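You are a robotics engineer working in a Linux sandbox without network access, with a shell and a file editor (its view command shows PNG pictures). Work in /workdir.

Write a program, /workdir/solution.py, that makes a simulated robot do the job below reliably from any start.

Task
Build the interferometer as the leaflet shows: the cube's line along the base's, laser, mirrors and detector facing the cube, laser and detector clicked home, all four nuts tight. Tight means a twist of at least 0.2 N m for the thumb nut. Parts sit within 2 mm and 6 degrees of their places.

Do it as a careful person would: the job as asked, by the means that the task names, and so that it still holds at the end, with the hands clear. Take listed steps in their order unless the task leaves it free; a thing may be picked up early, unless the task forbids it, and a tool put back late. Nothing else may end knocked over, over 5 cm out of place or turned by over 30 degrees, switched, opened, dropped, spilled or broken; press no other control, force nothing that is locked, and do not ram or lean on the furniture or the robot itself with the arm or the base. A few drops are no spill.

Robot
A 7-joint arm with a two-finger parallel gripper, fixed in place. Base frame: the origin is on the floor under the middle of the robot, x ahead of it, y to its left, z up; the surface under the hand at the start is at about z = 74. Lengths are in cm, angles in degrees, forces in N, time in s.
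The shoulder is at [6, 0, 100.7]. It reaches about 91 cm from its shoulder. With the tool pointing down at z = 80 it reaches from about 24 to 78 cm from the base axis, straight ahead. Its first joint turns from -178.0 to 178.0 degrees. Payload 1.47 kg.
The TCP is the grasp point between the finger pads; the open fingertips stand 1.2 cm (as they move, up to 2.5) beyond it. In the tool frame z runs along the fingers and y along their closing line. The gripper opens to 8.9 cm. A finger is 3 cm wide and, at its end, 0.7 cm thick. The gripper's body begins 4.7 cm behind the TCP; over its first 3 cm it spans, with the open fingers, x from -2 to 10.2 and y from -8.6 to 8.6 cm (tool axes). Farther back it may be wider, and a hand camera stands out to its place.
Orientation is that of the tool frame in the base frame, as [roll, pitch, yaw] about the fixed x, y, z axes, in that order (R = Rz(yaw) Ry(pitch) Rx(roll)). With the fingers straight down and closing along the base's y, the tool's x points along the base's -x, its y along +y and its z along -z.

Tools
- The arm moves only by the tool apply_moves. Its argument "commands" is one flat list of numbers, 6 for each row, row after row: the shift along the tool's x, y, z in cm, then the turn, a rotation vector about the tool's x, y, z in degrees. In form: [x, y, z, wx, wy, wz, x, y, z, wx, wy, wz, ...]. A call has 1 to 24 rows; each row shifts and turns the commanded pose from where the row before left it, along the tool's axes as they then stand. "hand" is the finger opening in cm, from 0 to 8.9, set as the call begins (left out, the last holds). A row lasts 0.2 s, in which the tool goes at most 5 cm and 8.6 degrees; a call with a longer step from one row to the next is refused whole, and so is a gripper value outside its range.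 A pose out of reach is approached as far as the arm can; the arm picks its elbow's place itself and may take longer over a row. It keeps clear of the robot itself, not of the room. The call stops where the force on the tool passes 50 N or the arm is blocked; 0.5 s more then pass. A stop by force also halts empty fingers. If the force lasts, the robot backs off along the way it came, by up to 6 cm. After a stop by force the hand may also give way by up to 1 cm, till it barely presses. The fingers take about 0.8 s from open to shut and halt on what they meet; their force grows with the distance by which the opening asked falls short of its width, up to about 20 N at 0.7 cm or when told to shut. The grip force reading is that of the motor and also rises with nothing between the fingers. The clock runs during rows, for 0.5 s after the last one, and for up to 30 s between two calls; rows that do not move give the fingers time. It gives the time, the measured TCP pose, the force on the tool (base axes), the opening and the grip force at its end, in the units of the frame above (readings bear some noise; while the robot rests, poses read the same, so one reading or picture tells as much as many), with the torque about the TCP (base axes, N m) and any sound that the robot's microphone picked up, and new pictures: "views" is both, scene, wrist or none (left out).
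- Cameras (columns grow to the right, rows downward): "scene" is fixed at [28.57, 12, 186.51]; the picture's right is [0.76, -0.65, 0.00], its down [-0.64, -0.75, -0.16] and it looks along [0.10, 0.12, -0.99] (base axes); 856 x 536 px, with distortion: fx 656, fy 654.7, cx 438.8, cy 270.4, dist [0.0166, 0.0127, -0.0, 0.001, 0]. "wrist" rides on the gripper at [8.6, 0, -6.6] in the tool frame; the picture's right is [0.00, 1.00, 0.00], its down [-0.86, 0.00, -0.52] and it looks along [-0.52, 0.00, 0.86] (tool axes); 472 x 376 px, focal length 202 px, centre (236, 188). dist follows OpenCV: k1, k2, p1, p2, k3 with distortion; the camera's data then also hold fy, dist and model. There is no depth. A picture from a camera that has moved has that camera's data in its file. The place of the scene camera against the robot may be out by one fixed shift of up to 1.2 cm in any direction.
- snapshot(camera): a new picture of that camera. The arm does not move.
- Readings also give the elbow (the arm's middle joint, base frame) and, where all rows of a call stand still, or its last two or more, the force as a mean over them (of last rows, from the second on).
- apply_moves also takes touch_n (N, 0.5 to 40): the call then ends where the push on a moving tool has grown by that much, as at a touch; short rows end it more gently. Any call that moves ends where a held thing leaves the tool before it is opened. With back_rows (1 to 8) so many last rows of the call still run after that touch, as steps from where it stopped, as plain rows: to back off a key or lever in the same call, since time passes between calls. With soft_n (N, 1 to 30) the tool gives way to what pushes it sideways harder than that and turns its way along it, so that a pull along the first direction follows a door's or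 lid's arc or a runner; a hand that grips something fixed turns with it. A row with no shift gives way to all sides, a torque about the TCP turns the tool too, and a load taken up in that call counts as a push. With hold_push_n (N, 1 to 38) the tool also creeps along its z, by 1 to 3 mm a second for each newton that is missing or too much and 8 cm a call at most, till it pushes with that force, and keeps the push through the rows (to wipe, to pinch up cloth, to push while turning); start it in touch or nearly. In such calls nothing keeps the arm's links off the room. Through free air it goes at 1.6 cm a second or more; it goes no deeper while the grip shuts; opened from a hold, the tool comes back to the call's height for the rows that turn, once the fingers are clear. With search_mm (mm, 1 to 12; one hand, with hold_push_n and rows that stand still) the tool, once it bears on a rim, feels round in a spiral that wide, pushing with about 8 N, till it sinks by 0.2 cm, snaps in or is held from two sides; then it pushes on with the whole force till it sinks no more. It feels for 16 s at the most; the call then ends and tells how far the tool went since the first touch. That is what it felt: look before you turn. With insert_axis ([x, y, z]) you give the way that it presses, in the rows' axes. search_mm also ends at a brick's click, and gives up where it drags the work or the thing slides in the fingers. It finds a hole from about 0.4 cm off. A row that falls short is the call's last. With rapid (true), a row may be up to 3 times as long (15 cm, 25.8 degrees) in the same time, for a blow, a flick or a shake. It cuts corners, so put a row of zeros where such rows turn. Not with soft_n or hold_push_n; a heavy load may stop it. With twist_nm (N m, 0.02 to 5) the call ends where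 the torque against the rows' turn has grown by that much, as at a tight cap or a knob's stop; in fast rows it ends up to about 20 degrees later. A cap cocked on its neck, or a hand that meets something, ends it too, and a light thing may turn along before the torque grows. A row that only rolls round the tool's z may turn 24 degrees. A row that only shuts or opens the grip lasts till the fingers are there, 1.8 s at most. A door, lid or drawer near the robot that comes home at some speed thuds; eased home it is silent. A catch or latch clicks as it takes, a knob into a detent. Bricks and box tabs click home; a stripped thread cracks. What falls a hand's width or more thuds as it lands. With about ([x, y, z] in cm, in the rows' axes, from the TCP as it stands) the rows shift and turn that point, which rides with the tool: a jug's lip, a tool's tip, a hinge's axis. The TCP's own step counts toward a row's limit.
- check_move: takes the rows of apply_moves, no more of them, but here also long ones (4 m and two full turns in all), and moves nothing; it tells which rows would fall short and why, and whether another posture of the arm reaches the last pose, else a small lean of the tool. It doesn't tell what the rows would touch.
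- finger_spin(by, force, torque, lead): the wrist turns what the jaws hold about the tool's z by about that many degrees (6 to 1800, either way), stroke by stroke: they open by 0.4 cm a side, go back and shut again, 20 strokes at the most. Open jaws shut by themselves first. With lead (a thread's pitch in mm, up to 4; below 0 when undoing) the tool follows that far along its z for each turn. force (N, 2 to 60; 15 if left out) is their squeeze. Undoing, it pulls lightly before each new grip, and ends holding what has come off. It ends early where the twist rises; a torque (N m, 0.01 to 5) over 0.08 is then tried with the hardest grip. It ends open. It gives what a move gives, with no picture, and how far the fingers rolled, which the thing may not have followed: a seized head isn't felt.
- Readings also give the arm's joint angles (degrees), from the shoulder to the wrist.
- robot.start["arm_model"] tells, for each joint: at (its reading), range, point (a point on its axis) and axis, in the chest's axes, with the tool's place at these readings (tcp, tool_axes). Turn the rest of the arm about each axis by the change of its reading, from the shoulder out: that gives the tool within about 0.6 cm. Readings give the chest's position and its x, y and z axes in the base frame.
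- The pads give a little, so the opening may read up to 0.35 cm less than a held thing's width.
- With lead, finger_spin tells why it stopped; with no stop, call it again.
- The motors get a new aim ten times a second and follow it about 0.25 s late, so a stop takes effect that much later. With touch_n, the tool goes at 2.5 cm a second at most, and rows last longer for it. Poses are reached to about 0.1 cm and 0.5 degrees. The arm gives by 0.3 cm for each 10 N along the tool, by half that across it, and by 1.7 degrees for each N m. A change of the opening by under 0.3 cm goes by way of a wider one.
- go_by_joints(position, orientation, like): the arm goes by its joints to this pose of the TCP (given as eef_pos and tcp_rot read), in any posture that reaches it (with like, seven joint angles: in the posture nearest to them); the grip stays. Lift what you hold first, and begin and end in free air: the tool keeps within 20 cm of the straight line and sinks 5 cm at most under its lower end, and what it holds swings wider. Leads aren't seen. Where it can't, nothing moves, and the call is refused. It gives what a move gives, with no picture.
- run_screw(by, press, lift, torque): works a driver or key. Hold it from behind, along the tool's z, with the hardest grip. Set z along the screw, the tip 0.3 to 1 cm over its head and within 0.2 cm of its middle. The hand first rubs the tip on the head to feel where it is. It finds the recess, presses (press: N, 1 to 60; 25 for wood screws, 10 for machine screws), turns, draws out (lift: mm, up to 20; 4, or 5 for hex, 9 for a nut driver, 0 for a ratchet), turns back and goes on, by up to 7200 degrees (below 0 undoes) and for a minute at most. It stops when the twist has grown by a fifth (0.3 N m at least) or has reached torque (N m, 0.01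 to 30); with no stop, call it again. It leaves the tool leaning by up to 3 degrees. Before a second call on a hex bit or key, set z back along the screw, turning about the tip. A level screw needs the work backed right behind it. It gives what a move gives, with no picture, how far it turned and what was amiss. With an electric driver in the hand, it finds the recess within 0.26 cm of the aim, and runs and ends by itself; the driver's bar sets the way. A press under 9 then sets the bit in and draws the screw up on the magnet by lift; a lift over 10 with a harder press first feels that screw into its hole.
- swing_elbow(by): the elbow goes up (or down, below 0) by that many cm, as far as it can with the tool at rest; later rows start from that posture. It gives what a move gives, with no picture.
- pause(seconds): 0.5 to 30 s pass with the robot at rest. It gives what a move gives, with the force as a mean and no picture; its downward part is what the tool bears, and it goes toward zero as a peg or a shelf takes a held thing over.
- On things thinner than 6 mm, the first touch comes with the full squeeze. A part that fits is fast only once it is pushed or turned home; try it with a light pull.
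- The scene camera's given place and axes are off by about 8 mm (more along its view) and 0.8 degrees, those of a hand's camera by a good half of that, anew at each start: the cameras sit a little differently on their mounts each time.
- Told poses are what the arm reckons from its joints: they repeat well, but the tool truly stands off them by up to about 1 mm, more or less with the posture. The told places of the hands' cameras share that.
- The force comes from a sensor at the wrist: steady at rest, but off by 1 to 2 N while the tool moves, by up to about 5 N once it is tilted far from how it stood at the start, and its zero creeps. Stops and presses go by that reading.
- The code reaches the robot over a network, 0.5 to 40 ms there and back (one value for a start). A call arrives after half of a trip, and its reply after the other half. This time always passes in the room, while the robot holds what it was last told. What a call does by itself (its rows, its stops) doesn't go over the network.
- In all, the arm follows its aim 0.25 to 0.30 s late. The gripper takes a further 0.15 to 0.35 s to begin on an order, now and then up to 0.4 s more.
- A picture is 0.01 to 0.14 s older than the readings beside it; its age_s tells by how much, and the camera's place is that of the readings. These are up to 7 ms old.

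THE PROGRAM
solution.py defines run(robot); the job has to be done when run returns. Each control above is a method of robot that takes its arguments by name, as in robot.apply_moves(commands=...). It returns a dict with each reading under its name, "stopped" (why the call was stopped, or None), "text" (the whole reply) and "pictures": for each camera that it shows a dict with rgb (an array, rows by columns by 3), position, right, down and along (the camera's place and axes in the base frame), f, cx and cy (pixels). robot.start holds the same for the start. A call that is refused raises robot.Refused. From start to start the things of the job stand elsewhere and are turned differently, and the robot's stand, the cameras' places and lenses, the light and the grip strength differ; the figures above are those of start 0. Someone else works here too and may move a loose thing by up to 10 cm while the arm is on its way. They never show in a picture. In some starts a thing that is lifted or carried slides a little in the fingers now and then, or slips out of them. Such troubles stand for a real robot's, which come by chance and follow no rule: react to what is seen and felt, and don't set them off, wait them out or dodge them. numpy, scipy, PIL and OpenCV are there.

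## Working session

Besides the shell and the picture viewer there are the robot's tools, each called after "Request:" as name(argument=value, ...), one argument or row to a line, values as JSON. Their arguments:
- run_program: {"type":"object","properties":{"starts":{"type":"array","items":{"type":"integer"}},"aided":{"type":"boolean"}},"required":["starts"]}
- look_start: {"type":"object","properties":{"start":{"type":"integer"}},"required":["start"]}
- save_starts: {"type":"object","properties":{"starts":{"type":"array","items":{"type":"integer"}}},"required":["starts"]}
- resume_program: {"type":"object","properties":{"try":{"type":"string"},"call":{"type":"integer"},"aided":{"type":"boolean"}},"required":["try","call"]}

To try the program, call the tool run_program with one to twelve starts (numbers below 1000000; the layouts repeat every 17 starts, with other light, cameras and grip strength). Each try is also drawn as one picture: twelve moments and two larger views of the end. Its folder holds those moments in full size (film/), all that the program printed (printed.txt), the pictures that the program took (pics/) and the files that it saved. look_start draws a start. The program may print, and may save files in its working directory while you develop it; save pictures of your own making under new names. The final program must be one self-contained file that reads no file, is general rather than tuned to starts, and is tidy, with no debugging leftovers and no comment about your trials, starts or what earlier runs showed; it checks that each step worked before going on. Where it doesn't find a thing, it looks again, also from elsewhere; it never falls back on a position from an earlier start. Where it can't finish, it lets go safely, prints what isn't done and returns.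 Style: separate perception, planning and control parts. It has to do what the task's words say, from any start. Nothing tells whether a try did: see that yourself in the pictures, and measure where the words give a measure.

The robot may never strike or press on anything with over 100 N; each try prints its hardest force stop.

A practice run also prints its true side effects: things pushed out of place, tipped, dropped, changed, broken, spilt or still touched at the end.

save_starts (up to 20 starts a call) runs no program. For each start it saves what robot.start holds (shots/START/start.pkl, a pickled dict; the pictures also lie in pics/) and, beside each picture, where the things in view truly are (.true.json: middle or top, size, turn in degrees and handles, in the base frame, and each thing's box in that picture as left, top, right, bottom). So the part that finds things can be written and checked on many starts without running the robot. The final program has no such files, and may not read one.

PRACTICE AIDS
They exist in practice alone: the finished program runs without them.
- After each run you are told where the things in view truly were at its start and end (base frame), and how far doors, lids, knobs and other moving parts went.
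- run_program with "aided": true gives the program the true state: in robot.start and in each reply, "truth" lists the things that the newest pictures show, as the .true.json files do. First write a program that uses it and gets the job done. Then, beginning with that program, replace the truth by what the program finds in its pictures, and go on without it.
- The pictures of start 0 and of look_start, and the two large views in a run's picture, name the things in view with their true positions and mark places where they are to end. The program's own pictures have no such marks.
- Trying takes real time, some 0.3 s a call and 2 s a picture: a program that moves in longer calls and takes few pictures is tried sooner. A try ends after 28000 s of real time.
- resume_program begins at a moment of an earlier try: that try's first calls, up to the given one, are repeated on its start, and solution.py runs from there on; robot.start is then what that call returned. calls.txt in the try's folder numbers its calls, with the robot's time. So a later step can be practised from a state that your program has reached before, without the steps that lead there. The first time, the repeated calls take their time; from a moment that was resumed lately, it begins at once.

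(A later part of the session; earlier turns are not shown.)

```bash
cd /workdir && cat src/40_arm.py && cat dev/exp_drop2.py && cat dev/main.py
```

```text
# ======================================================================================
# Control
# ======================================================================================

class Arm:
    """The robot's controls in terms of poses, and its wrist camera."""

    def __init__(self, robot):
        self.robot, self.reply = robot, robot.start
        self.kinematics, self.optics = Kinematics(robot.start), Optics()
        self.aim = self.tool        # the pose that the arm was last told to take
        self.clicks = 0             # how many catches were heard to take
        self.held = None            # the transfer under way

    @property
    def tool(self):
        return Pose(self.reply["eef_pos"], Rotation.from_euler("xyz", self.reply["tcp_rot"], degrees=True).as_matrix())

    @property
    def joints(self):
        return np.array(self.reply["joint angles"], float)

    @property
    def width(self):
        return self.reply["width"]

    @property
    def holding(self):
        """Whether the fingers still have the thing between them."""
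        return self.held is not None and self.width > 0.4 * self.held.grasp.width

    def call(self, control, **arguments):
        """Runs one control and tells why it stopped early, if it did."""
        try:
            self.reply = getattr(self.robot, control)(**arguments)
        except self.robot.Refused as refusal:
            raise Refusal(f"{control} was refused: {refusal}") from None
        self.clicks += any(sound in str(self.reply.get("heard")) for sound in ("snap", "click"))
        return self.reply["stopped"] or ("the pose is out of reach" if "out of reach" in self.reply["text"] else None)

    def glide(self, target, step=2.0, **options):
        """Goes straight to the pose, in rows of at most that step; tells why it stopped early, if it did."""
        while True:
            distance, angle = self.aim.gap(target)
            count = max(1, math.ceil(distance / step - 1e-6), math.ceil(angle / (3 * min(step, 2.5)) - 1e-6))
            spin = Rotation.from_matrix(self.aim.R.T @ target.R).as_rotvec(degrees=True) / count
            shift = (target.p - self.aim.p) @ self.aim.R / count
            rows = [np.r_[Rotation.from_rotvec(-k * spin, degrees=True).apply(shift), spin] for k in range(min(count, 24))]
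            begin = self.aim
            self.aim = begin @ Pose(len(rows) * shift, Rotation.from_rotvec(len(rows) * spin, degrees=True).as_matrix())
            stopped = self.call("apply_moves", commands=np.ravel(rows).tolist(), **options)
            if stopped:
                way = unit(self.aim.p - begin.p)
                self.aim = Pose(begin.p + way * (way @ (self.tool.p - begin.p)), self.aim.R if angle < 1 else self.tool.R)
            if stopped or count <= 24:
                return stopped

    def move(self, target, step=2.0, **options):
        """A straight move that has to arrive."""
        stopped = self.glide(target, step, **options)
        if not stopped and self.tool.gap(target)[0] > 0.25:
            self.aim = self.tool
            stopped = self.glide(target, step, **options)
        if stopped or self.tool.gap(target)[0] > 0.6:
            raise Trouble(f"a move ended early: {stopped or 'it fell short'}")

    def press(self, force, search=0):
        """Pushes straight down; with a search width (mm), feels round for the hole first."""
        options = dict(search_mm=search) if search else {}
        self.call("apply_moves", commands=[0] * 18, hold_push_n=force, insert_axis=(-self.tool.R[2]).tolist(), **options)
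        self.aim = self.tool
        self.glide(self.tool.raised(-0.3), 0.1, touch_n=0.5)      # a stop by touch takes the push off again

    def screw_down(self, torque, lead):
        """Turns what lies between the jaws clockwise for a while; returns the twist that ended it, or 0."""
        stopped = self.call("finger_spin", by=1800, torque=torque, lead=lead) or ""
        self.aim = self.tool
        felt = re.search(r"at about ([0-9.]+) N m", stopped)
        return torque if "rose to the torque" in stopped else float(felt[1]) if felt else 0.0

    def roll_back(self, pose, wrist):
        """Goes to a pose on the tool's own axis, rolling the way that brings the last joint back to that angle."""
        self.move(self.aim @ level((0, 0, 0), (wrist - self.joints[6]) / 2), 2.5)
        self.move(pose, 2.5)

    def swing_to(self, pose, q):
        orientation = Rotation.from_matrix(pose.R).as_euler("xyz", degrees=True)
        stopped = self.call("go_by_joints", position=pose.p.tolist(), orientation=orientation.tolist(), like=q.tolist())
        self.aim = self.tool if stopped else pose
        if stopped or (self.held and not self.holding):
            raise Trouble(f"a swing was broken off: {stopped or 'the fingers are empty'}")

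    def swing_along(self, path, end):
        """Follows joint angles to the pose at their end, in swings short enough to keep near a straight line."""
        poses = [self.kinematics.forward(q)[0] for q in path[:-1]] + [end]
        points, last = np.array([pose.p for pose in poses]), len(path) - 1
        here, there = 0, last
        while here < last:
            arc = points[here:there + 1]
            bulge = np.linalg.norm(np.cross(arc - arc[0], unit(arc[-1] - arc[0])), axis=1).max()
            sag = min(arc[0, 2], arc[-1, 2]) - arc[:, 2].min()
            if bulge < 10 and sag < 3.5 and np.abs(path[there] - path[here])[:6].max() < 50:
                try:
                    self.swing_to(poses[there], path[there])
                    here = there
                except Refusal:
                    if there - here == 1:
                        self.move(poses[there])
                        here = there
            there = last if here == there else (here + there + 1) // 2

    def carry_along(self, path, end):
        """Goes the same way slowly, so that a thing which slips is not flung."""
        poses = [self.kinematics.forward(q)[0] for q in np.linspace(path[0], path[-1], 6 * len(path))[:-1]] + [end]
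        marks = [self.aim]
        for pose, following in zip(poses, poses[1:]):
            if max(np.divide(marks[-1].gap(following), (2.5, 7.5))) > 1:
                marks.append(pose)
        marks.append(end)
        rows = [np.r_[step.p, Rotation.from_matrix(step.R).as_rotvec(degrees=True)]
                for step in (a.inv() @ b for a, b in zip(marks, marks[1:]))]
        stopped = None
        while rows and not stopped:
            stopped, rows = self.call("apply_moves", commands=np.ravel(rows[:24]).tolist()), rows[24:]
        self.aim = self.tool if stopped else end
        debug("carried", self.joints - path[-1], np.round(self.tool.gap(end), 2))
        if not self.holding or stopped and "reach" not in stopped:
            raise Trouble(f"carrying was broken off: {stopped or 'the fingers are empty'}")
        if stopped or np.abs(self.joints - path[-1]).max() > 15:
            self.swing_along(np.linspace(self.joints, path[-1], 8), end)

    def set_hand(self, opening):
        self.call("apply_moves", commands=[0] * 6, hand=float(np.clip(opening, 0, WIDE_OPEN)))

    def look(self):
        self.call("apply_moves", commands=[0] * 6, views="wrist")
        return View(self.reply["pictures"]["wrist"], self.tool, self.width, self.optics)

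def EXPERIMENT(b):
    rnd=np.random.default_rng(int(abs(b.world.base.pose.p[0]*1e4)))
    plan=set(map(int,rnd.choice(10,3,replace=False)))|{int(rnd.integers(10,14)),int(rnd.integers(17,20))}; along0=Arm.swing_along; next0=Planner.next_transfer; flips=[int(rnd.integers(1,3))]
    def along(s,path,end):
        st=DONE(b)
        if s.held and s.held.final and st in plan:
            plan.discard(st); pts=np.array([s.kinematics.forward(q)[0].p for q in path]); d=np.linalg.norm((pts-pts[-1])[:,:2],axis=1)
            k=max(1,int(np.argmin(np.abs(d-rnd.uniform(6,26)))))
            along0(s,path[:k+1],s.kinematics.forward(path[k])[0]); s.glide(s.tool.raised(2.5)); debug('!drop',s.held.thing.kind.name,b.world.base.pose.local((s.tool@s.held.grasp.tool.inv()).p).round(0))
            s.glide(s.tool.shifted(9*unit((pts[-1]-pts[k])*(1,1,0))),3,hand=min(s.width+2,8.8)); s.set_hand(0); raise Trouble('dropped')
        return along0(s,path,end)
    def nxt(s,thing,seat):
        if thing.kind is NUT and flips[0]:
            real=thing.pose; thing.pose=real@Pose(R=turn(EX,180)); t=s.tipping(thing)
            if t: flips[0]-=1; debug('!flip',round(real.tilt)); return t
            t=s.shifting(thing,s.handy_places(thing,seat)); thing.pose=real
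            if t:
                F=Pose(R=turn(EX,180)); t.grasp.tool=F@t.grasp.tool; t.origin=real; g=t.goal@F; t.goal=Pose(np.r_[g.p[:2],b.world.table+NUT.rest_height(g.R)],g.R); return t
            flips[0]=0
        return next0(s,thing,seat)
    Arm.swing_along=along; Planner.next_transfer=nxt; b.build()

# ---- development harness
import pickle, time, traceback, sys, base64, os
np.set_printoptions(precision=2, suppress=True, linewidth=200)
KINDS={k.name:k for k in (*SMALL_KINDS,WALL,LID,BOARD,TRAY,LEAFLET,BASE)}
SEEN=[]; LOG=[]; CALLS=[0]; STATES={}; B=[None]; T0=time.time()
TRACE=open('trace.txt','w')
def debug(*a):
    print('   #',*a,file=TRACE)
    if str(a[0]).startswith(('==== end','!')): _print(f'[{CALLS[0]}]',*a)
_print=print
def print(*a,**k):
    if 'file' not in k:
        _print('   # PRINT',*a,file=TRACE); SEEN.append(a[0])
        if a[0].endswith('dropped.') or SEEN.count(a[0])>2 or len(SEEN)>14 and not a[0].startswith(('LOST','Stop')): return
        a=(f'[{CALLS[0]} s{B[0] and DONE(B[0])}]',str(a[0]).replace('Trying again: ','')[:70])+a[1:]
    _print(*a,**k)
DONE=lambda b:(b.world.open_steps+[20])[0]
def pack(b):
    w=b.world; h=b.arm.held; t=lambda x:(x.kind.name,x.pose.p,x.pose.R,x.built_in,x.weight)
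    return dict(things=[t(x) for x in w.things],leads=[t(x) for x in w.leads],outline=w.outline,table=w.table,corr=(b.arm.optics.correction.p,b.arm.optics.correction.R),bal=b.arm.optics.balance,
      done=DONE(b),surveys=b.scout.surveys,held=h and (w.things.index(h.thing) if h.thing in w.things else None,h.grasp.tool.p,h.grasp.tool.R,h.grasp.width))
def unpack_world(d):
    t=lambda x:Thing(KINDS[x[0]],Pose(x[1],x[2]),0 if x[3] else None,x[4]); th=[t(x) for x in d['things']]
    w=World(th[0].pose); w.things=th; w.base=th[0]; w.leads=[t(x) for x in d['leads']]; w.outline=d['outline']; w.table=d['table']
    w.base.pose=level(w.base.pose.p,w.base.pose.yaw)
    for x in th:
        if x.built_in:
            x.step=min((n for n,(k,s) in enumerate(STEPS) if k is x.kind),key=lambda n:apart(w.base.pose(STEPS[n][1].p),x.pose.p)); g=w.base.pose@STEPS[x.step][1]; x.pose=min(twins(x.kind,g),key=lambda t:t.gap(x.pose)[1])
    return w
def run(robot):
    if RESUME:
        d=pickle.loads(base64.b64decode(RESUME)); robot.start.setdefault('arm_model',d['arm_model']); robot.start.setdefault('chest position',d['chest']); CALLS[0]=d['call']
    arm=Arm(robot); extra=dict(arm_model=robot.start['arm_model'],chest=robot.start['chest position'])
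    call0,look0,inst0=Arm.call,Arm.look,Builder.attempt
    def call(s,c,**k):
        r=call0(s,c,**k); CALLS[0]+=1; f=sys._getframe(1); names=[]
        while f and len(names)<3 and f.f_code.co_name!='inst': names.append(f.f_code.co_name); f=f.f_back
        q=s.reply; e=s.aim.inv()@s.tool; kk={a:x for a,x in k.items() if a not in('commands','position','orientation','like')}
        extra_text=' | '.join(l for l in q['text'].split('\n') if not l.startswith(('t:','eef_pos','tcp_rot','ft_force','wrist_t','width','finger_f','joint','elbow','chest','mean force','pic','wrist')) and l.strip())
        print(CALLS[0],round(q['t']),'<'.join(names),kk or '',len(k.get('commands',()))//6,q['eef_pos'],'e',(s.tool.p-s.aim.p).round(2).tolist(),Rotation.from_matrix(e.R).as_rotvec(degrees=True).round(1).tolist(),'F',q.get('mean force',q['ft_force']),q['wrist_torque'],'w',q['width'],'J4',round(q['joint angles'][3]),extra_text[:400],file=TRACE); return r
    def look(s):
        v=look0(s); f=sys._getframe(1); pic={k:x for k,x in s.reply['pictures']['wrist'].items() if k!='rgb'}
        LOG.append(dict(call=CALLS[0],tag=f.f_code.co_name+'<'+f.f_back.f_code.co_name+'<'+f.f_back.f_back.f_code.co_name,pic=pic,png=cv2.imencode('.png',v.rgb)[1],tool=(v.tool.p,v.tool.R),width=v.width,state=B[0] and pack(B[0]))); return v
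    def inst(s,step):
        STATES.setdefault(step,dict(pack(s),call=CALLS[0],**extra)); debug('==== step',step,STEPS[step][0].name,'t',round(s.arm.reply['t']),'real',round(time.time()-T0))
        if step>=STOP: raise Lost('stop')
        return inst0(s,step)
    Arm.call,Arm.look,Builder.attempt=call,look,inst
    if RESUME:
        b=B[0]=Builder(arm,unpack_world(d)); arm.optics.correction=Pose(*d['corr']); arm.optics.balance=d['bal']; b.scout.surveys=d['surveys']
    else: b=B[0]=Builder(arm,find_base(arm))
    try: EXPERIMENT(b) if EXPERIMENT else b.build()
    except Lost as e: print('LOST',e)
    except Exception: print(traceback.format_exc()[-300:]); print(traceback.format_exc(),file=TRACE)
    try: b.stand_clear()
    except Exception: print(traceback.format_exc()[-300:])
    debug('==== end done',DONE(b),'t',round(b.arm.reply['t']),'real',round(time.time()-T0))
    pickle.dump(dict(log=LOG,states=STATES),open('log.pkl','wb')); TRACE.close()
```

```bash
cd /workdir && cp -r src w/src_v5 && cat src/45_pilot.py src/50_build.py src/60_run.py
```

```text
class Pilot:
    """Takes the hand about over the bench, and to places to look from."""

    def __init__(self, arm, planner):
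        self.arm, self.planner = arm, planner

    def travel(self, goal, opening=None):
        """Takes the tool, with what it holds, over everything to the pose; empty fingers are set to the opening."""
        arm, held = self.arm, self.arm.held
        load = [CAMERA_POD] + (Thing(held.thing.kind, held.grasp.tool.inv()).solids if held else [])
        width = opening or arm.width
        leaving = Boxes(hand_solids(max(width, arm.width), min(width, arm.width)) + load)
        risen, path, sunk = self.planner.route(arm.tool, arm.joints, goal, leaving, Boxes(hand_solids(width) + load),
                                               held and held.thing)
        if arm.tool.gap(risen)[0] > 0.2:
            arm.move(risen)
        if abs(width - arm.width) > 0.15:
            arm.set_hand(width)
        (arm.carry_along if held else arm.swing_along)(path, sunk)
        if sunk.gap(goal)[0] > 0.05:
            arm.move(goal, 1.5, touch_n=10)

    def back_off(self):
        """Draws the fingers back along their length, slowly at first."""
        start = self.arm.aim
        way = -start.R[:, 2] * Planner.APPROACH
        self.arm.move(start.shifted(way / 2), 0.5)
        if self.arm.kinematics.posture(start.shifted(way), 0) is not None:
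            self.arm.glide(start.shifted(way))

    def look_from(self, tools):
        """Pictures from those of the tool's poses that the arm gets to."""
        views = []
        for tool in tools:
            try:
                self.travel(tool, WIDE_OPEN)
                views.append(self.arm.look())
            except Trouble as trouble:
                self.planner.mishaps.append(tool)
                print(f"Skipping a view: {trouble}.")
        if not views:
            raise Trouble("no picture could be taken")
        return views

    def look_down(self, eyes):
        """Pictures from high over everything, with the camera as near these points as the arm reaches."""
        kinematics = self.arm.kinematics
        found = [kinematics.camera_at(eye, hand_down(kinematics.azimuth(eye), -25)) for eye in eyes]
        return self.look_from([tool for tool, _ in found if tool])

    def look_round(self, point, count=3, distance=5.5, first=0):
        """Close pictures of a point from different sides."""
        tools = self.planner.viewpoints(point, count, distance, first)
        if self.arm.tool.gap(tools[-1])[1] < self.arm.tool.gap(tools[0])[1]:
            tools.reverse()
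        return self.look_from(tools)


CALIBRATION_VIEWS = [(0, 2, 20, -25), (0, 13, 15, 18), (80, 7, 17, 0), (155, 7, 17, 0),
                     (90, 0, 19, -30), (-80, 13, 15, 18), (-155, 7, 17, 0), (-90, 0, 19, -30)]


def find_base(arm):
    """Finds the base and, from its dots, the camera's true seat and the bench's height."""
    kinematics = arm.kinematics

    def look(eye, heading, lean):
        tool, q = kinematics.camera_at(eye, hand_down(heading, lean))
        try:
            if tool:
                arm.swing_to(tool, q)
                return arm.look()
        except Trouble as trouble:
            print(f"Skipping a view: {trouble}.")
        return None

    def from_above(point):
        return look(np.r_[point[:2], NOMINAL_TABLE + 38], kinematics.azimuth(point), -25)

    view = View(arm.reply["pictures"]["wrist"], arm.tool, arm.width, arm.optics)
    for azimuth in (20, -20, 60, -60, 0, 40, -40, None):
        likeness, pose = guess_base(view) if view else (0, None)
        if 0.3 < likeness < 0.5:
            view = from_above(pose.p + 6 * unit((kinematics.shoulder - pose.p) * (1, 1, 0)))
            likeness, pose = guess_base(view) if view else (0, None)
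        if likeness > 0.4:
            views = [look(pose.p + turn(EZ, heading) @ (back, 0, height), heading, lean)
                     for side, back, height, lean in CALIBRATION_VIEWS for heading in [kinematics.azimuth(pose.p) + side]]
            views = [view for view in views if view]
            try:
                world = World(calibrate(views, pose, arm.optics))
                arm.optics.balance = white_balance(views, world.base.pose)
                track_base(world, views)
                return world
            except Trouble as trouble:
                print(f"Looking further for the base: {trouble}.")
        if azimuth is not None:
            view = from_above(kinematics.shoulder + 55 * turn(EZ, azimuth) @ EX)
    raise Lost("the base was not found")


class Scout:
    """Finds things, and looks whether they sit right."""

    SURVEYS = [[(45, 10), (42, -12), (24, -12), (25, 10), (6, -12), (0, 10), (-12, -12), (-25, 10), (-30, -12),
                (-48, -12), (-45, 10)],
               [(52, -14), (50, 6), (36, 22), (33, -3), (33, -18), (15, -18), (14, 6), (-3, -18), (-14, 6),
                (-21, -18), (-39, -18), (-35, 0), (-36, 22), (-52, 4), (-54, -14)]]

    def __init__(self, pilot, world):
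        self.pilot, self.world = pilot, world
        self.surveys = 0

    def survey(self):
        """Looks over the whole bench, from other places than the last time, and maps it anew."""
        world = self.world
        height = 25 - 3 * (self.surveys % 3) * ({WALL, LID} <= {thing.kind for thing in world.things})
        views = self.pilot.look_down([world.base.pose((x, y, height)) for x, y in self.SURVEYS[self.surveys % 2]])
        if not self.surveys:
            world.outline = bench_outline(views, world)
        self.surveys += 1
        map_bench(world, views)

    def check_base(self, views):
        """Makes sure of where the base stands, with further pictures from above if these do not show it."""
        world = self.world
        if not track_base(world, views):
            views = self.pilot.look_down(world.base.pose([(-9, -9, 27), (0, 2, 27), (9, -9, 27)]))
            if not (track_base(world, views) or find_moved_base(world, views)):
                raise Trouble("the base was not recognised")

    def inspect(self, lead):
        """Looks closely at the place of a lead; returns the thing of that kind which is there, if any."""
        world, kind = self.world, lead.kind
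        point = lead.pose.p + max(world.support(lead.pose.p, lead) + 1.3 - lead.pose.p[2], 0) * EZ
        try:
            views = self.pilot.look_round(point, 3, 5.5 if kind in SMALL_KINDS else 14 if kind is WALL else 10)
        except Trouble:
            world.forget(lead)
            raise
        if kind in SMALL_KINDS:
            identify(world, views, point, 6.5, exact=True)
            near = [thing for thing in world.loose(kind) if apart(thing.pose.p, point) < 3]
            return max(near, key=lambda thing: thing.weight, default=None)
        match = examine_large(lead, views, world)
        debug("large", kind.name, lead.pose.local(match.pose.p), f"q{match.quality:.2f} e{match.edges:.2f} t{match.pose.tilt:.1f}")
        if match.quality < kind.doubt or match.edges < 0.2:
            world.forget(lead)
            return None
        far, lead.pose = apart(match.pose.p, point) > 4, match.pose
        return self.inspect(lead) if far else lead

    def search_round(self, point):
        """A wider look round a place where a thing was lost."""
        point = np.r_[point[:2], self.world.table + 1.3]
        identify(self.world, self.pilot.look_round(point, 3, 14), point, 14)

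    def locate(self, kind, seat):
        """A thing of that kind, just seen from close by."""
        world = self.world
        for _ in range(3):
            tried = []
            while len(tried) < 8:
                leads = [lead for lead in world.ranked(kind, (world.base.pose @ seat).p)
                         if all(apart(lead.pose.p, place) > 1.2 for place in tried)]
                if not leads:
                    break
                believed = leads[0] in world.things
                tried.append(leads[0].pose.p)
                thing = self.inspect(leads[0])
                if thing:
                    return thing
                if believed and kind in SMALL_KINDS:
                    self.search_round(tried[-1])
            print(f"The {kind.name} is not where it was thought to be; looking over the bench again.")
            self.survey()
        raise Lost(f"the {kind.name} was not found")

    def is_seated(self, thing, seat):
        """Looks whether a thing sits in its seat, from more sides before it says no."""
        world, views = self.world, []
        for first in (0, 120):
            views += self.pilot.look_round((world.base.pose @ seat).p, 2, 5.5 if thing.kind in SMALL_KINDS else 12, first)
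            self.check_base(views)
            goal = nearest_twin(thing.kind, world.base.pose @ seat, thing.pose)
            if in_seat(thing, goal, views, world):
                thing.pose = goal
                return True
        return False

    def strays(self):
        """Those of the parts built into the sockets that are seen to be no longer there."""
        world = self.world
        views = self.pilot.look_round(world.base.pose.raised(1.4).p, 3, 12)
        self.check_base(views)
        parts = [thing for thing in world.things if thing.built_in and thing.step < len(SOCKETS)]
        return [part for part in parts if any(Sight(view, world, [part]).shows(part.pose.p) > 0.5 for view in views)
                and not in_seat(part, part.pose, views, world) and not self.is_seated(part, STEPS[part.step][1])]


class Handler:
    """Picks things up, carries them, and sets them down or in."""

    def __init__(self, pilot, world):
        self.pilot, self.arm, self.planner, self.world = pilot, pilot.arm, pilot.planner, world

    def pick(self, transfer):
        """Takes hold of the thing, after a last look that it still lies there."""
        arm, world, thing, grasp = self.arm, self.world, transfer.thing, transfer.grasp
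        tool = thing.pose @ grasp.tool
        self.pilot.travel(tool.shifted(-tool.R[:, 2] * self.planner.approach(thing)), grasp.opening)
        if not still_there(thing, arm.look(), world):
            raise Trouble(f"the {thing.kind.name} is no longer where it was")
        if arm.glide(tool, 0.5, touch_n=5):
            world.bumps += [solid.placed(arm.tool) for solid in fingertip_shadows(grasp.opening)]
            if arm.tool.gap(tool)[0] > 0.5:
                self.pilot.back_off()
                raise Trouble(f"the fingers met something on their way to the {thing.kind.name}")
            short = tool.R[:, 2] * (tool.local(arm.tool.p)[2] - 0.12)       # near enough: it takes hold a little higher
            arm.move(tool.shifted(short))
            grasp = transfer.grasp = replace(grasp, tool=thing.pose.inv() @ arm.aim)
        arm.set_hand(0)
        debug("closed", arm.width, grasp.width, arm.reply["finger_force"], arm.reply["ft_force"])
        if abs(arm.width + 0.05 - grasp.width) > min(0.35, grasp.width / 2):
            arm.set_hand(max(grasp.opening, arm.width + 0.5))
            self.pilot.back_off()
            raise Trouble(f"the fingers did not close on the {thing.kind.name} as they should")
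        world.bumps, arm.held, thing.step = [], transfer, None
        transfer.seen = find_in_hand(thing, grasp.tool.inv(), arm.look(), world)[0]

    def lift(self):
        """Lifts the held thing straight off where it lay, gently in case it is caught."""
        held = self.arm.held
        height = HOVER_HEIGHTS[held.thing.kind] if self.world.on_base(held.origin.p) else Planner.LIFT
        self.arm.move(self.arm.aim.raised(height), 0.5, touch_n=7)

    def check_hold(self):
        if not self.arm.holding:
            raise Trouble(f"the {self.arm.held.thing.kind.name} has slipped out")

    def check_grip(self):
        """Makes sure of how the thing sits in the fingers, and returns the picture of it."""
        held, view = self.arm.held, self.arm.look()
        kind = held.thing.kind
        self.check_hold()
        seen, edges = follow_in_hand(held.thing, held.seen, view, self.world)
        distance, angle = seen.gap(held.seen)
        askew = kind in SMALL_KINDS and (distance > 0.65 or angle > 13 or seen_shift(kind, held.seen, seen) > 0.35)
        debug("shift", f"{seen_shift(kind, held.seen, seen):.2f} d{distance:.2f} a{angle:.1f} e{edges:.2f}")
        if kind not in SMALL_KINDS:
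            held.grasp, held.seen = replace(held.grasp, tool=seen.inv()), seen
        elif askew:
            held.slip(seen @ held.seen.inv())
        elif (sunk := sunk_in_hand(held.thing, held.seen, view, self.world)) > 0.17:
            debug("sunk", sunk)
            held.slip(Pose(-sunk * view.tool.R[2]))
        if askew or edges < 0.2:
            raise Trouble(f"the {kind.name} has slid in the fingers")
        held.thing.pose = view.tool @ held.grasp.tool.inv()
        return view

    def let_go(self):
        """Opens a little and draws the fingers back."""
        arm, held = self.arm, self.arm.held
        held.thing.pose, arm.held = arm.tool @ held.grasp.tool.inv(), None
        arm.set_hand(held.grasp.width + 0.7)
        arm.aim = arm.tool
        self.pilot.back_off()

    def put_down(self):
        """Carries the held thing to its goal on the bench and sets it down there, by touch."""
        arm, held = self.arm, self.arm.held
        self.pilot.travel(held.goal.raised(3) @ held.grasp.tool)
        if not arm.glide(held.goal.raised(1.1) @ held.grasp.tool, 0.4, touch_n=3):
            arm.glide(held.goal.raised(-1) @ held.grasp.tool, 0.1, touch_n=3)
        early = (arm.tool @ held.grasp.tool.inv()).p[2] - held.goal.p[2]
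        debug("put down", (arm.tool @ held.grasp.tool.inv()).p - held.goal.p, arm.reply["ft_force"], bool(arm.reply["stopped"]))
        self.check_hold()
        if early > 0.7 and len(self.world.taken) < 3:
            self.world.taken.append(held.goal.p)
            raise Trouble(f"something is in the way where the {held.thing.kind.name} was to be set down")
        self.let_go()
        held.thing.pose = held.goal

    def aim(self, seat, height):
        """Holds the thing that high over its seat, by what the camera shows; returns the tool's pose when it is home."""
        arm, held, world = self.arm, self.arm.held, self.world

        def home():
            return nearest_twin(held.thing.kind, world.base.pose @ seat, held.goal) @ held.grasp.tool

        arm.move(home().raised(height), 0.8, touch_n=8)
        if not track_base(world, [self.check_grip()]):
            raise Trouble("the base is not where it was")
        arm.move(home().raised(height), 0.8, touch_n=8)
        return home()

    def lower_home(self, home):
        """Goes down by touch, feeling for the way in where the thing catches; returns how high it stays."""
        arm = self.arm
        for tries in range(3):
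            if tries:
                arm.press(8, 3)
                debug("searched", arm.tool.p - home.p)
            if not tries or arm.tool.p[2] - home.p[2] > 0.1:
                arm.glide(arm.aim.raised(home.p[2] - arm.aim.p[2] - 0.5), 0.1, touch_n=4)
            debug("lowered", arm.tool.p - home.p, arm.reply["ft_force"])
            self.check_hold()
            if arm.tool.p[2] - home.p[2] < 0.2:
                break
        return arm.tool.p[2] - home.p[2]

    def click_home(self, clicks):
        """Pushes till the catch is heard to take; failing that, tries it with a light pull."""
        arm = self.arm
        for force in (10, 16, 24):
            if arm.clicks == clicks:
                arm.press(force)
        if arm.clicks == clicks and not arm.glide(arm.tool.raised(0.4), 0.1, touch_n=2.5):
            raise Trouble(f"the {arm.held.thing.kind.name} did not click home")

    def tighten(self, home):
        """Sets the held nut on its thread and runs it down till it is tight."""
        arm = self.arm
        arm.glide(home.raised(-0.25), 0.1, touch_n=3)
        debug("nut lowered", arm.tool.p - home.p)
        for _ in range(2):
            if arm.tool.p[2] - home.p[2] > ENTRY_HEIGHTS[NUT] - 0.2:
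                arm.press(5, 3)
                debug("nut searched", arm.tool.p - home.p)
        self.check_hold()
        if arm.tool.p[2] - home.p[2] > ENTRY_HEIGHTS[NUT] - 0.15:
            raise Trouble("the nut did not go onto its stud")
        wrist, twists = arm.joints[6], []
        for _ in range(8):
            twists.append(arm.screw_down(NUT_TORQUE, NUT_PITCH))
            debug("spun", arm.tool.p - home.p, twists[-1], arm.reply["joint angles"])
            if twists[-1] >= 1.2 * TIGHT or sum(twist >= TIGHT for twist in twists) == 3:
                return
            if arm.reply["stopped"] or arm.tool.p[2] < home.p[2] or apart(arm.tool.p, home.p) > 0.12:
                arm.set_hand(arm.held.grasp.width + 1.2)
                arm.roll_back(home.raised(max(arm.tool.p[2] - home.p[2], 0)), wrist)
        raise Trouble("the nut did not come tight")

    def insert(self, seat):
        """Brings the held thing home in its seat."""
        held, clicks = self.arm.held, self.arm.clicks
        kind, home = held.thing.kind, held.goal @ held.grasp.tool
        if not held.in_place:
            self.lift()
            self.pilot.travel(home.raised(HOVER_HEIGHTS[kind]))
            self.aim(seat, HOVER_HEIGHTS[kind])
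            home = self.aim(seat, ENTRY_HEIGHTS[kind] + 0.5)
        if kind is NUT:
            self.tighten(home)
        elif self.lower_home(home) > (0.2 if ENTRY_HEIGHTS[kind] == RIM else 0.9):     # the others cannot topple
            raise Trouble(f"the {kind.name} did not go into its place")
        if kind in (LASER, DETECTOR):
            self.click_home(clicks)

    def note_fall(self):
        """Notes that the thing has left the fingers about here, and raises the hand off whatever lies below."""
        arm, world, thing = self.arm, self.world, self.arm.held.thing
        p, arm.held = thing.pose.p, None
        if thing.kind in SMALL_KINDS:
            thing.pose = level(np.r_[p[:2], world.support(p) + thing.kind.rest_height(np.eye(3))], thing.pose.yaw)
            thing.weight = np.inf
        else:
            world.forget(thing)
            world.taken.append(p)
        arm.glide(arm.tool.raised(max(world.table + (13 if thing.kind in SMALL_KINDS else 18) - arm.tool.p[2], 1)), 1.0)

    def set_aside(self):
        """After a mishap: puts what is still held on the bench, or notes where it fell."""
        arm, held = self.arm, self.arm.held
        arm.set_hand(0)
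        arm.aim, thing = arm.tool, held.thing
        thing.pose = arm.tool @ held.grasp.tool.inv()
        if not arm.holding:
            return self.note_fall()
        low = self.world.table + 7 - min(solid.corners[:, 2].min() for solid in thing.solids)
        stopped = low > 0 and arm.glide(arm.tool.raised(low), 0.3, touch_n=7)
        if stopped and "reach" not in stopped:
            if arm.holding:
                arm.glide(arm.tool.raised(-3), 0.1, touch_n=3)
                self.let_go()
            raise Trouble(f"the {thing.kind.name} could not be lifted")
        held.goal, held.final = self.planner.parking(held), False
        return self.put_down()


class Builder:
    """Carries out the leaflet's steps."""

    ATTEMPTS = 16       # for each step

    def __init__(self, arm, world):
        self.arm, self.world, self.planner = arm, world, Planner(arm.kinematics, world)
        pilot = Pilot(arm, self.planner)
        self.scout, self.handler = Scout(pilot, world), Handler(pilot, world)
        self.unchecked = None       # a thing that was put in its seat but not yet looked at there
        self.shaken = False         # whether there was a mishap since the built-in parts were last looked over

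    def recover(self):
        """Frees the hand after a mishap, and looks where things have got to."""
        mishap = self.arm.held is not None
        if mishap:
            self.shaken = True
            self.handler.set_aside()
        if self.world.taken:
            self.scout.survey()
        if mishap:
            self.scout.check_base(self.scout.pilot.look_round(self.world.base.pose.p, 1, 14))

    def look_over(self):
        """Makes sure that what was built in is still in its place; the steps of any strays are open again."""
        strays, self.shaken = self.scout.strays(), False
        for thing in strays:
            thing.step = None
        if strays:
            raise Trouble(f"out of place: {', '.join(thing.kind.name for thing in strays)}")

    def carry_out(self, transfer, seat):
        """One pick and place; where it fails with the thing in hand or untouched, the planner is told."""
        arm, handler = self.arm, self.handler
        debug("plan", transfer.thing.kind.name, transfer.final, f"lean {180 - (transfer.thing.pose @ transfer.grasp.tool).tilt:.0f}",
              f"t{transfer.origin.tilt:.0f} w{transfer.grasp.width:.1f}/{transfer.grasp.opening:.1f} m{transfer.grasp.merit:.2f}", transfer.grasp.tool.p)
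        try:
            handler.pick(transfer)
            if transfer.final:
                handler.insert(seat)
                self.unchecked = transfer.thing
                handler.let_go()
            else:
                handler.lift()
                handler.put_down()
        except Trouble:
            if arm.holding or not arm.held:
                self.planner.mishaps.append((transfer.goal if arm.held else transfer.origin) @ transfer.grasp.tool)
            raise

    def attempt(self, step):
        """Brings the thing for one of the leaflet's steps nearer its seat; once it is seen there, the step is done."""
        kind, seat = STEPS[step]
        if not self.unchecked:
            transfer = self.planner.next_transfer(self.scout.locate(kind, seat), seat)
            if transfer.final and (kind in (WALL, LID) or self.shaken and kind is not NUT):
                self.look_over()
            self.carry_out(transfer, seat)
        if self.unchecked:
            thing, seated = self.unchecked, self.scout.is_seated(self.unchecked, seat)
            self.unchecked = None
            if not seated:
                raise Trouble(f"the {kind.name} does not sit right")
            thing.step, self.planner.mishaps = step, []

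    def build(self):
        while self.scout.surveys < 2 and not {WALL, LID, LEAFLET} <= {thing.kind for thing in self.world.things}:
            self.scout.survey()
        attempts = [0] * len(STEPS)
        while self.world.open_steps:
            step = self.world.open_steps[0]
            attempts[step] += 1
            if attempts[step] > self.ATTEMPTS:
                raise Lost(f"the {STEPS[step][0].name} could not be built in")
            try:
                self.recover()
                self.attempt(step)
            except Trouble as trouble:
                print(f"Trying again: {trouble}.")

    def stand_clear(self):
        """Sets down what is still held and raises the hand well over the bench."""
        arm = self.arm
        for _ in range(4):
            try:
                if arm.held:
                    self.handler.set_aside()
                arm.glide(self.planner.above(arm.tool, 26, arm.joints, None)[0] or arm.tool.raised(5))
                return
            except Trouble as trouble:
                print(f"While standing clear: {trouble}.")


def run(robot):
    arm, builder = Arm(robot), None
    try:
        builder = Builder(arm, find_base(arm))
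        builder.build()
        print("The interferometer is built.")
    except (Lost, Trouble) as reason:
        left = builder.world.open_steps if builder else range(len(STEPS))
        print(f"Stopped: {reason}. Not built in: {', '.join(STEPS[step][0].name for step in left)}.")
    finally:
        if builder:
            builder.stand_clear()
```

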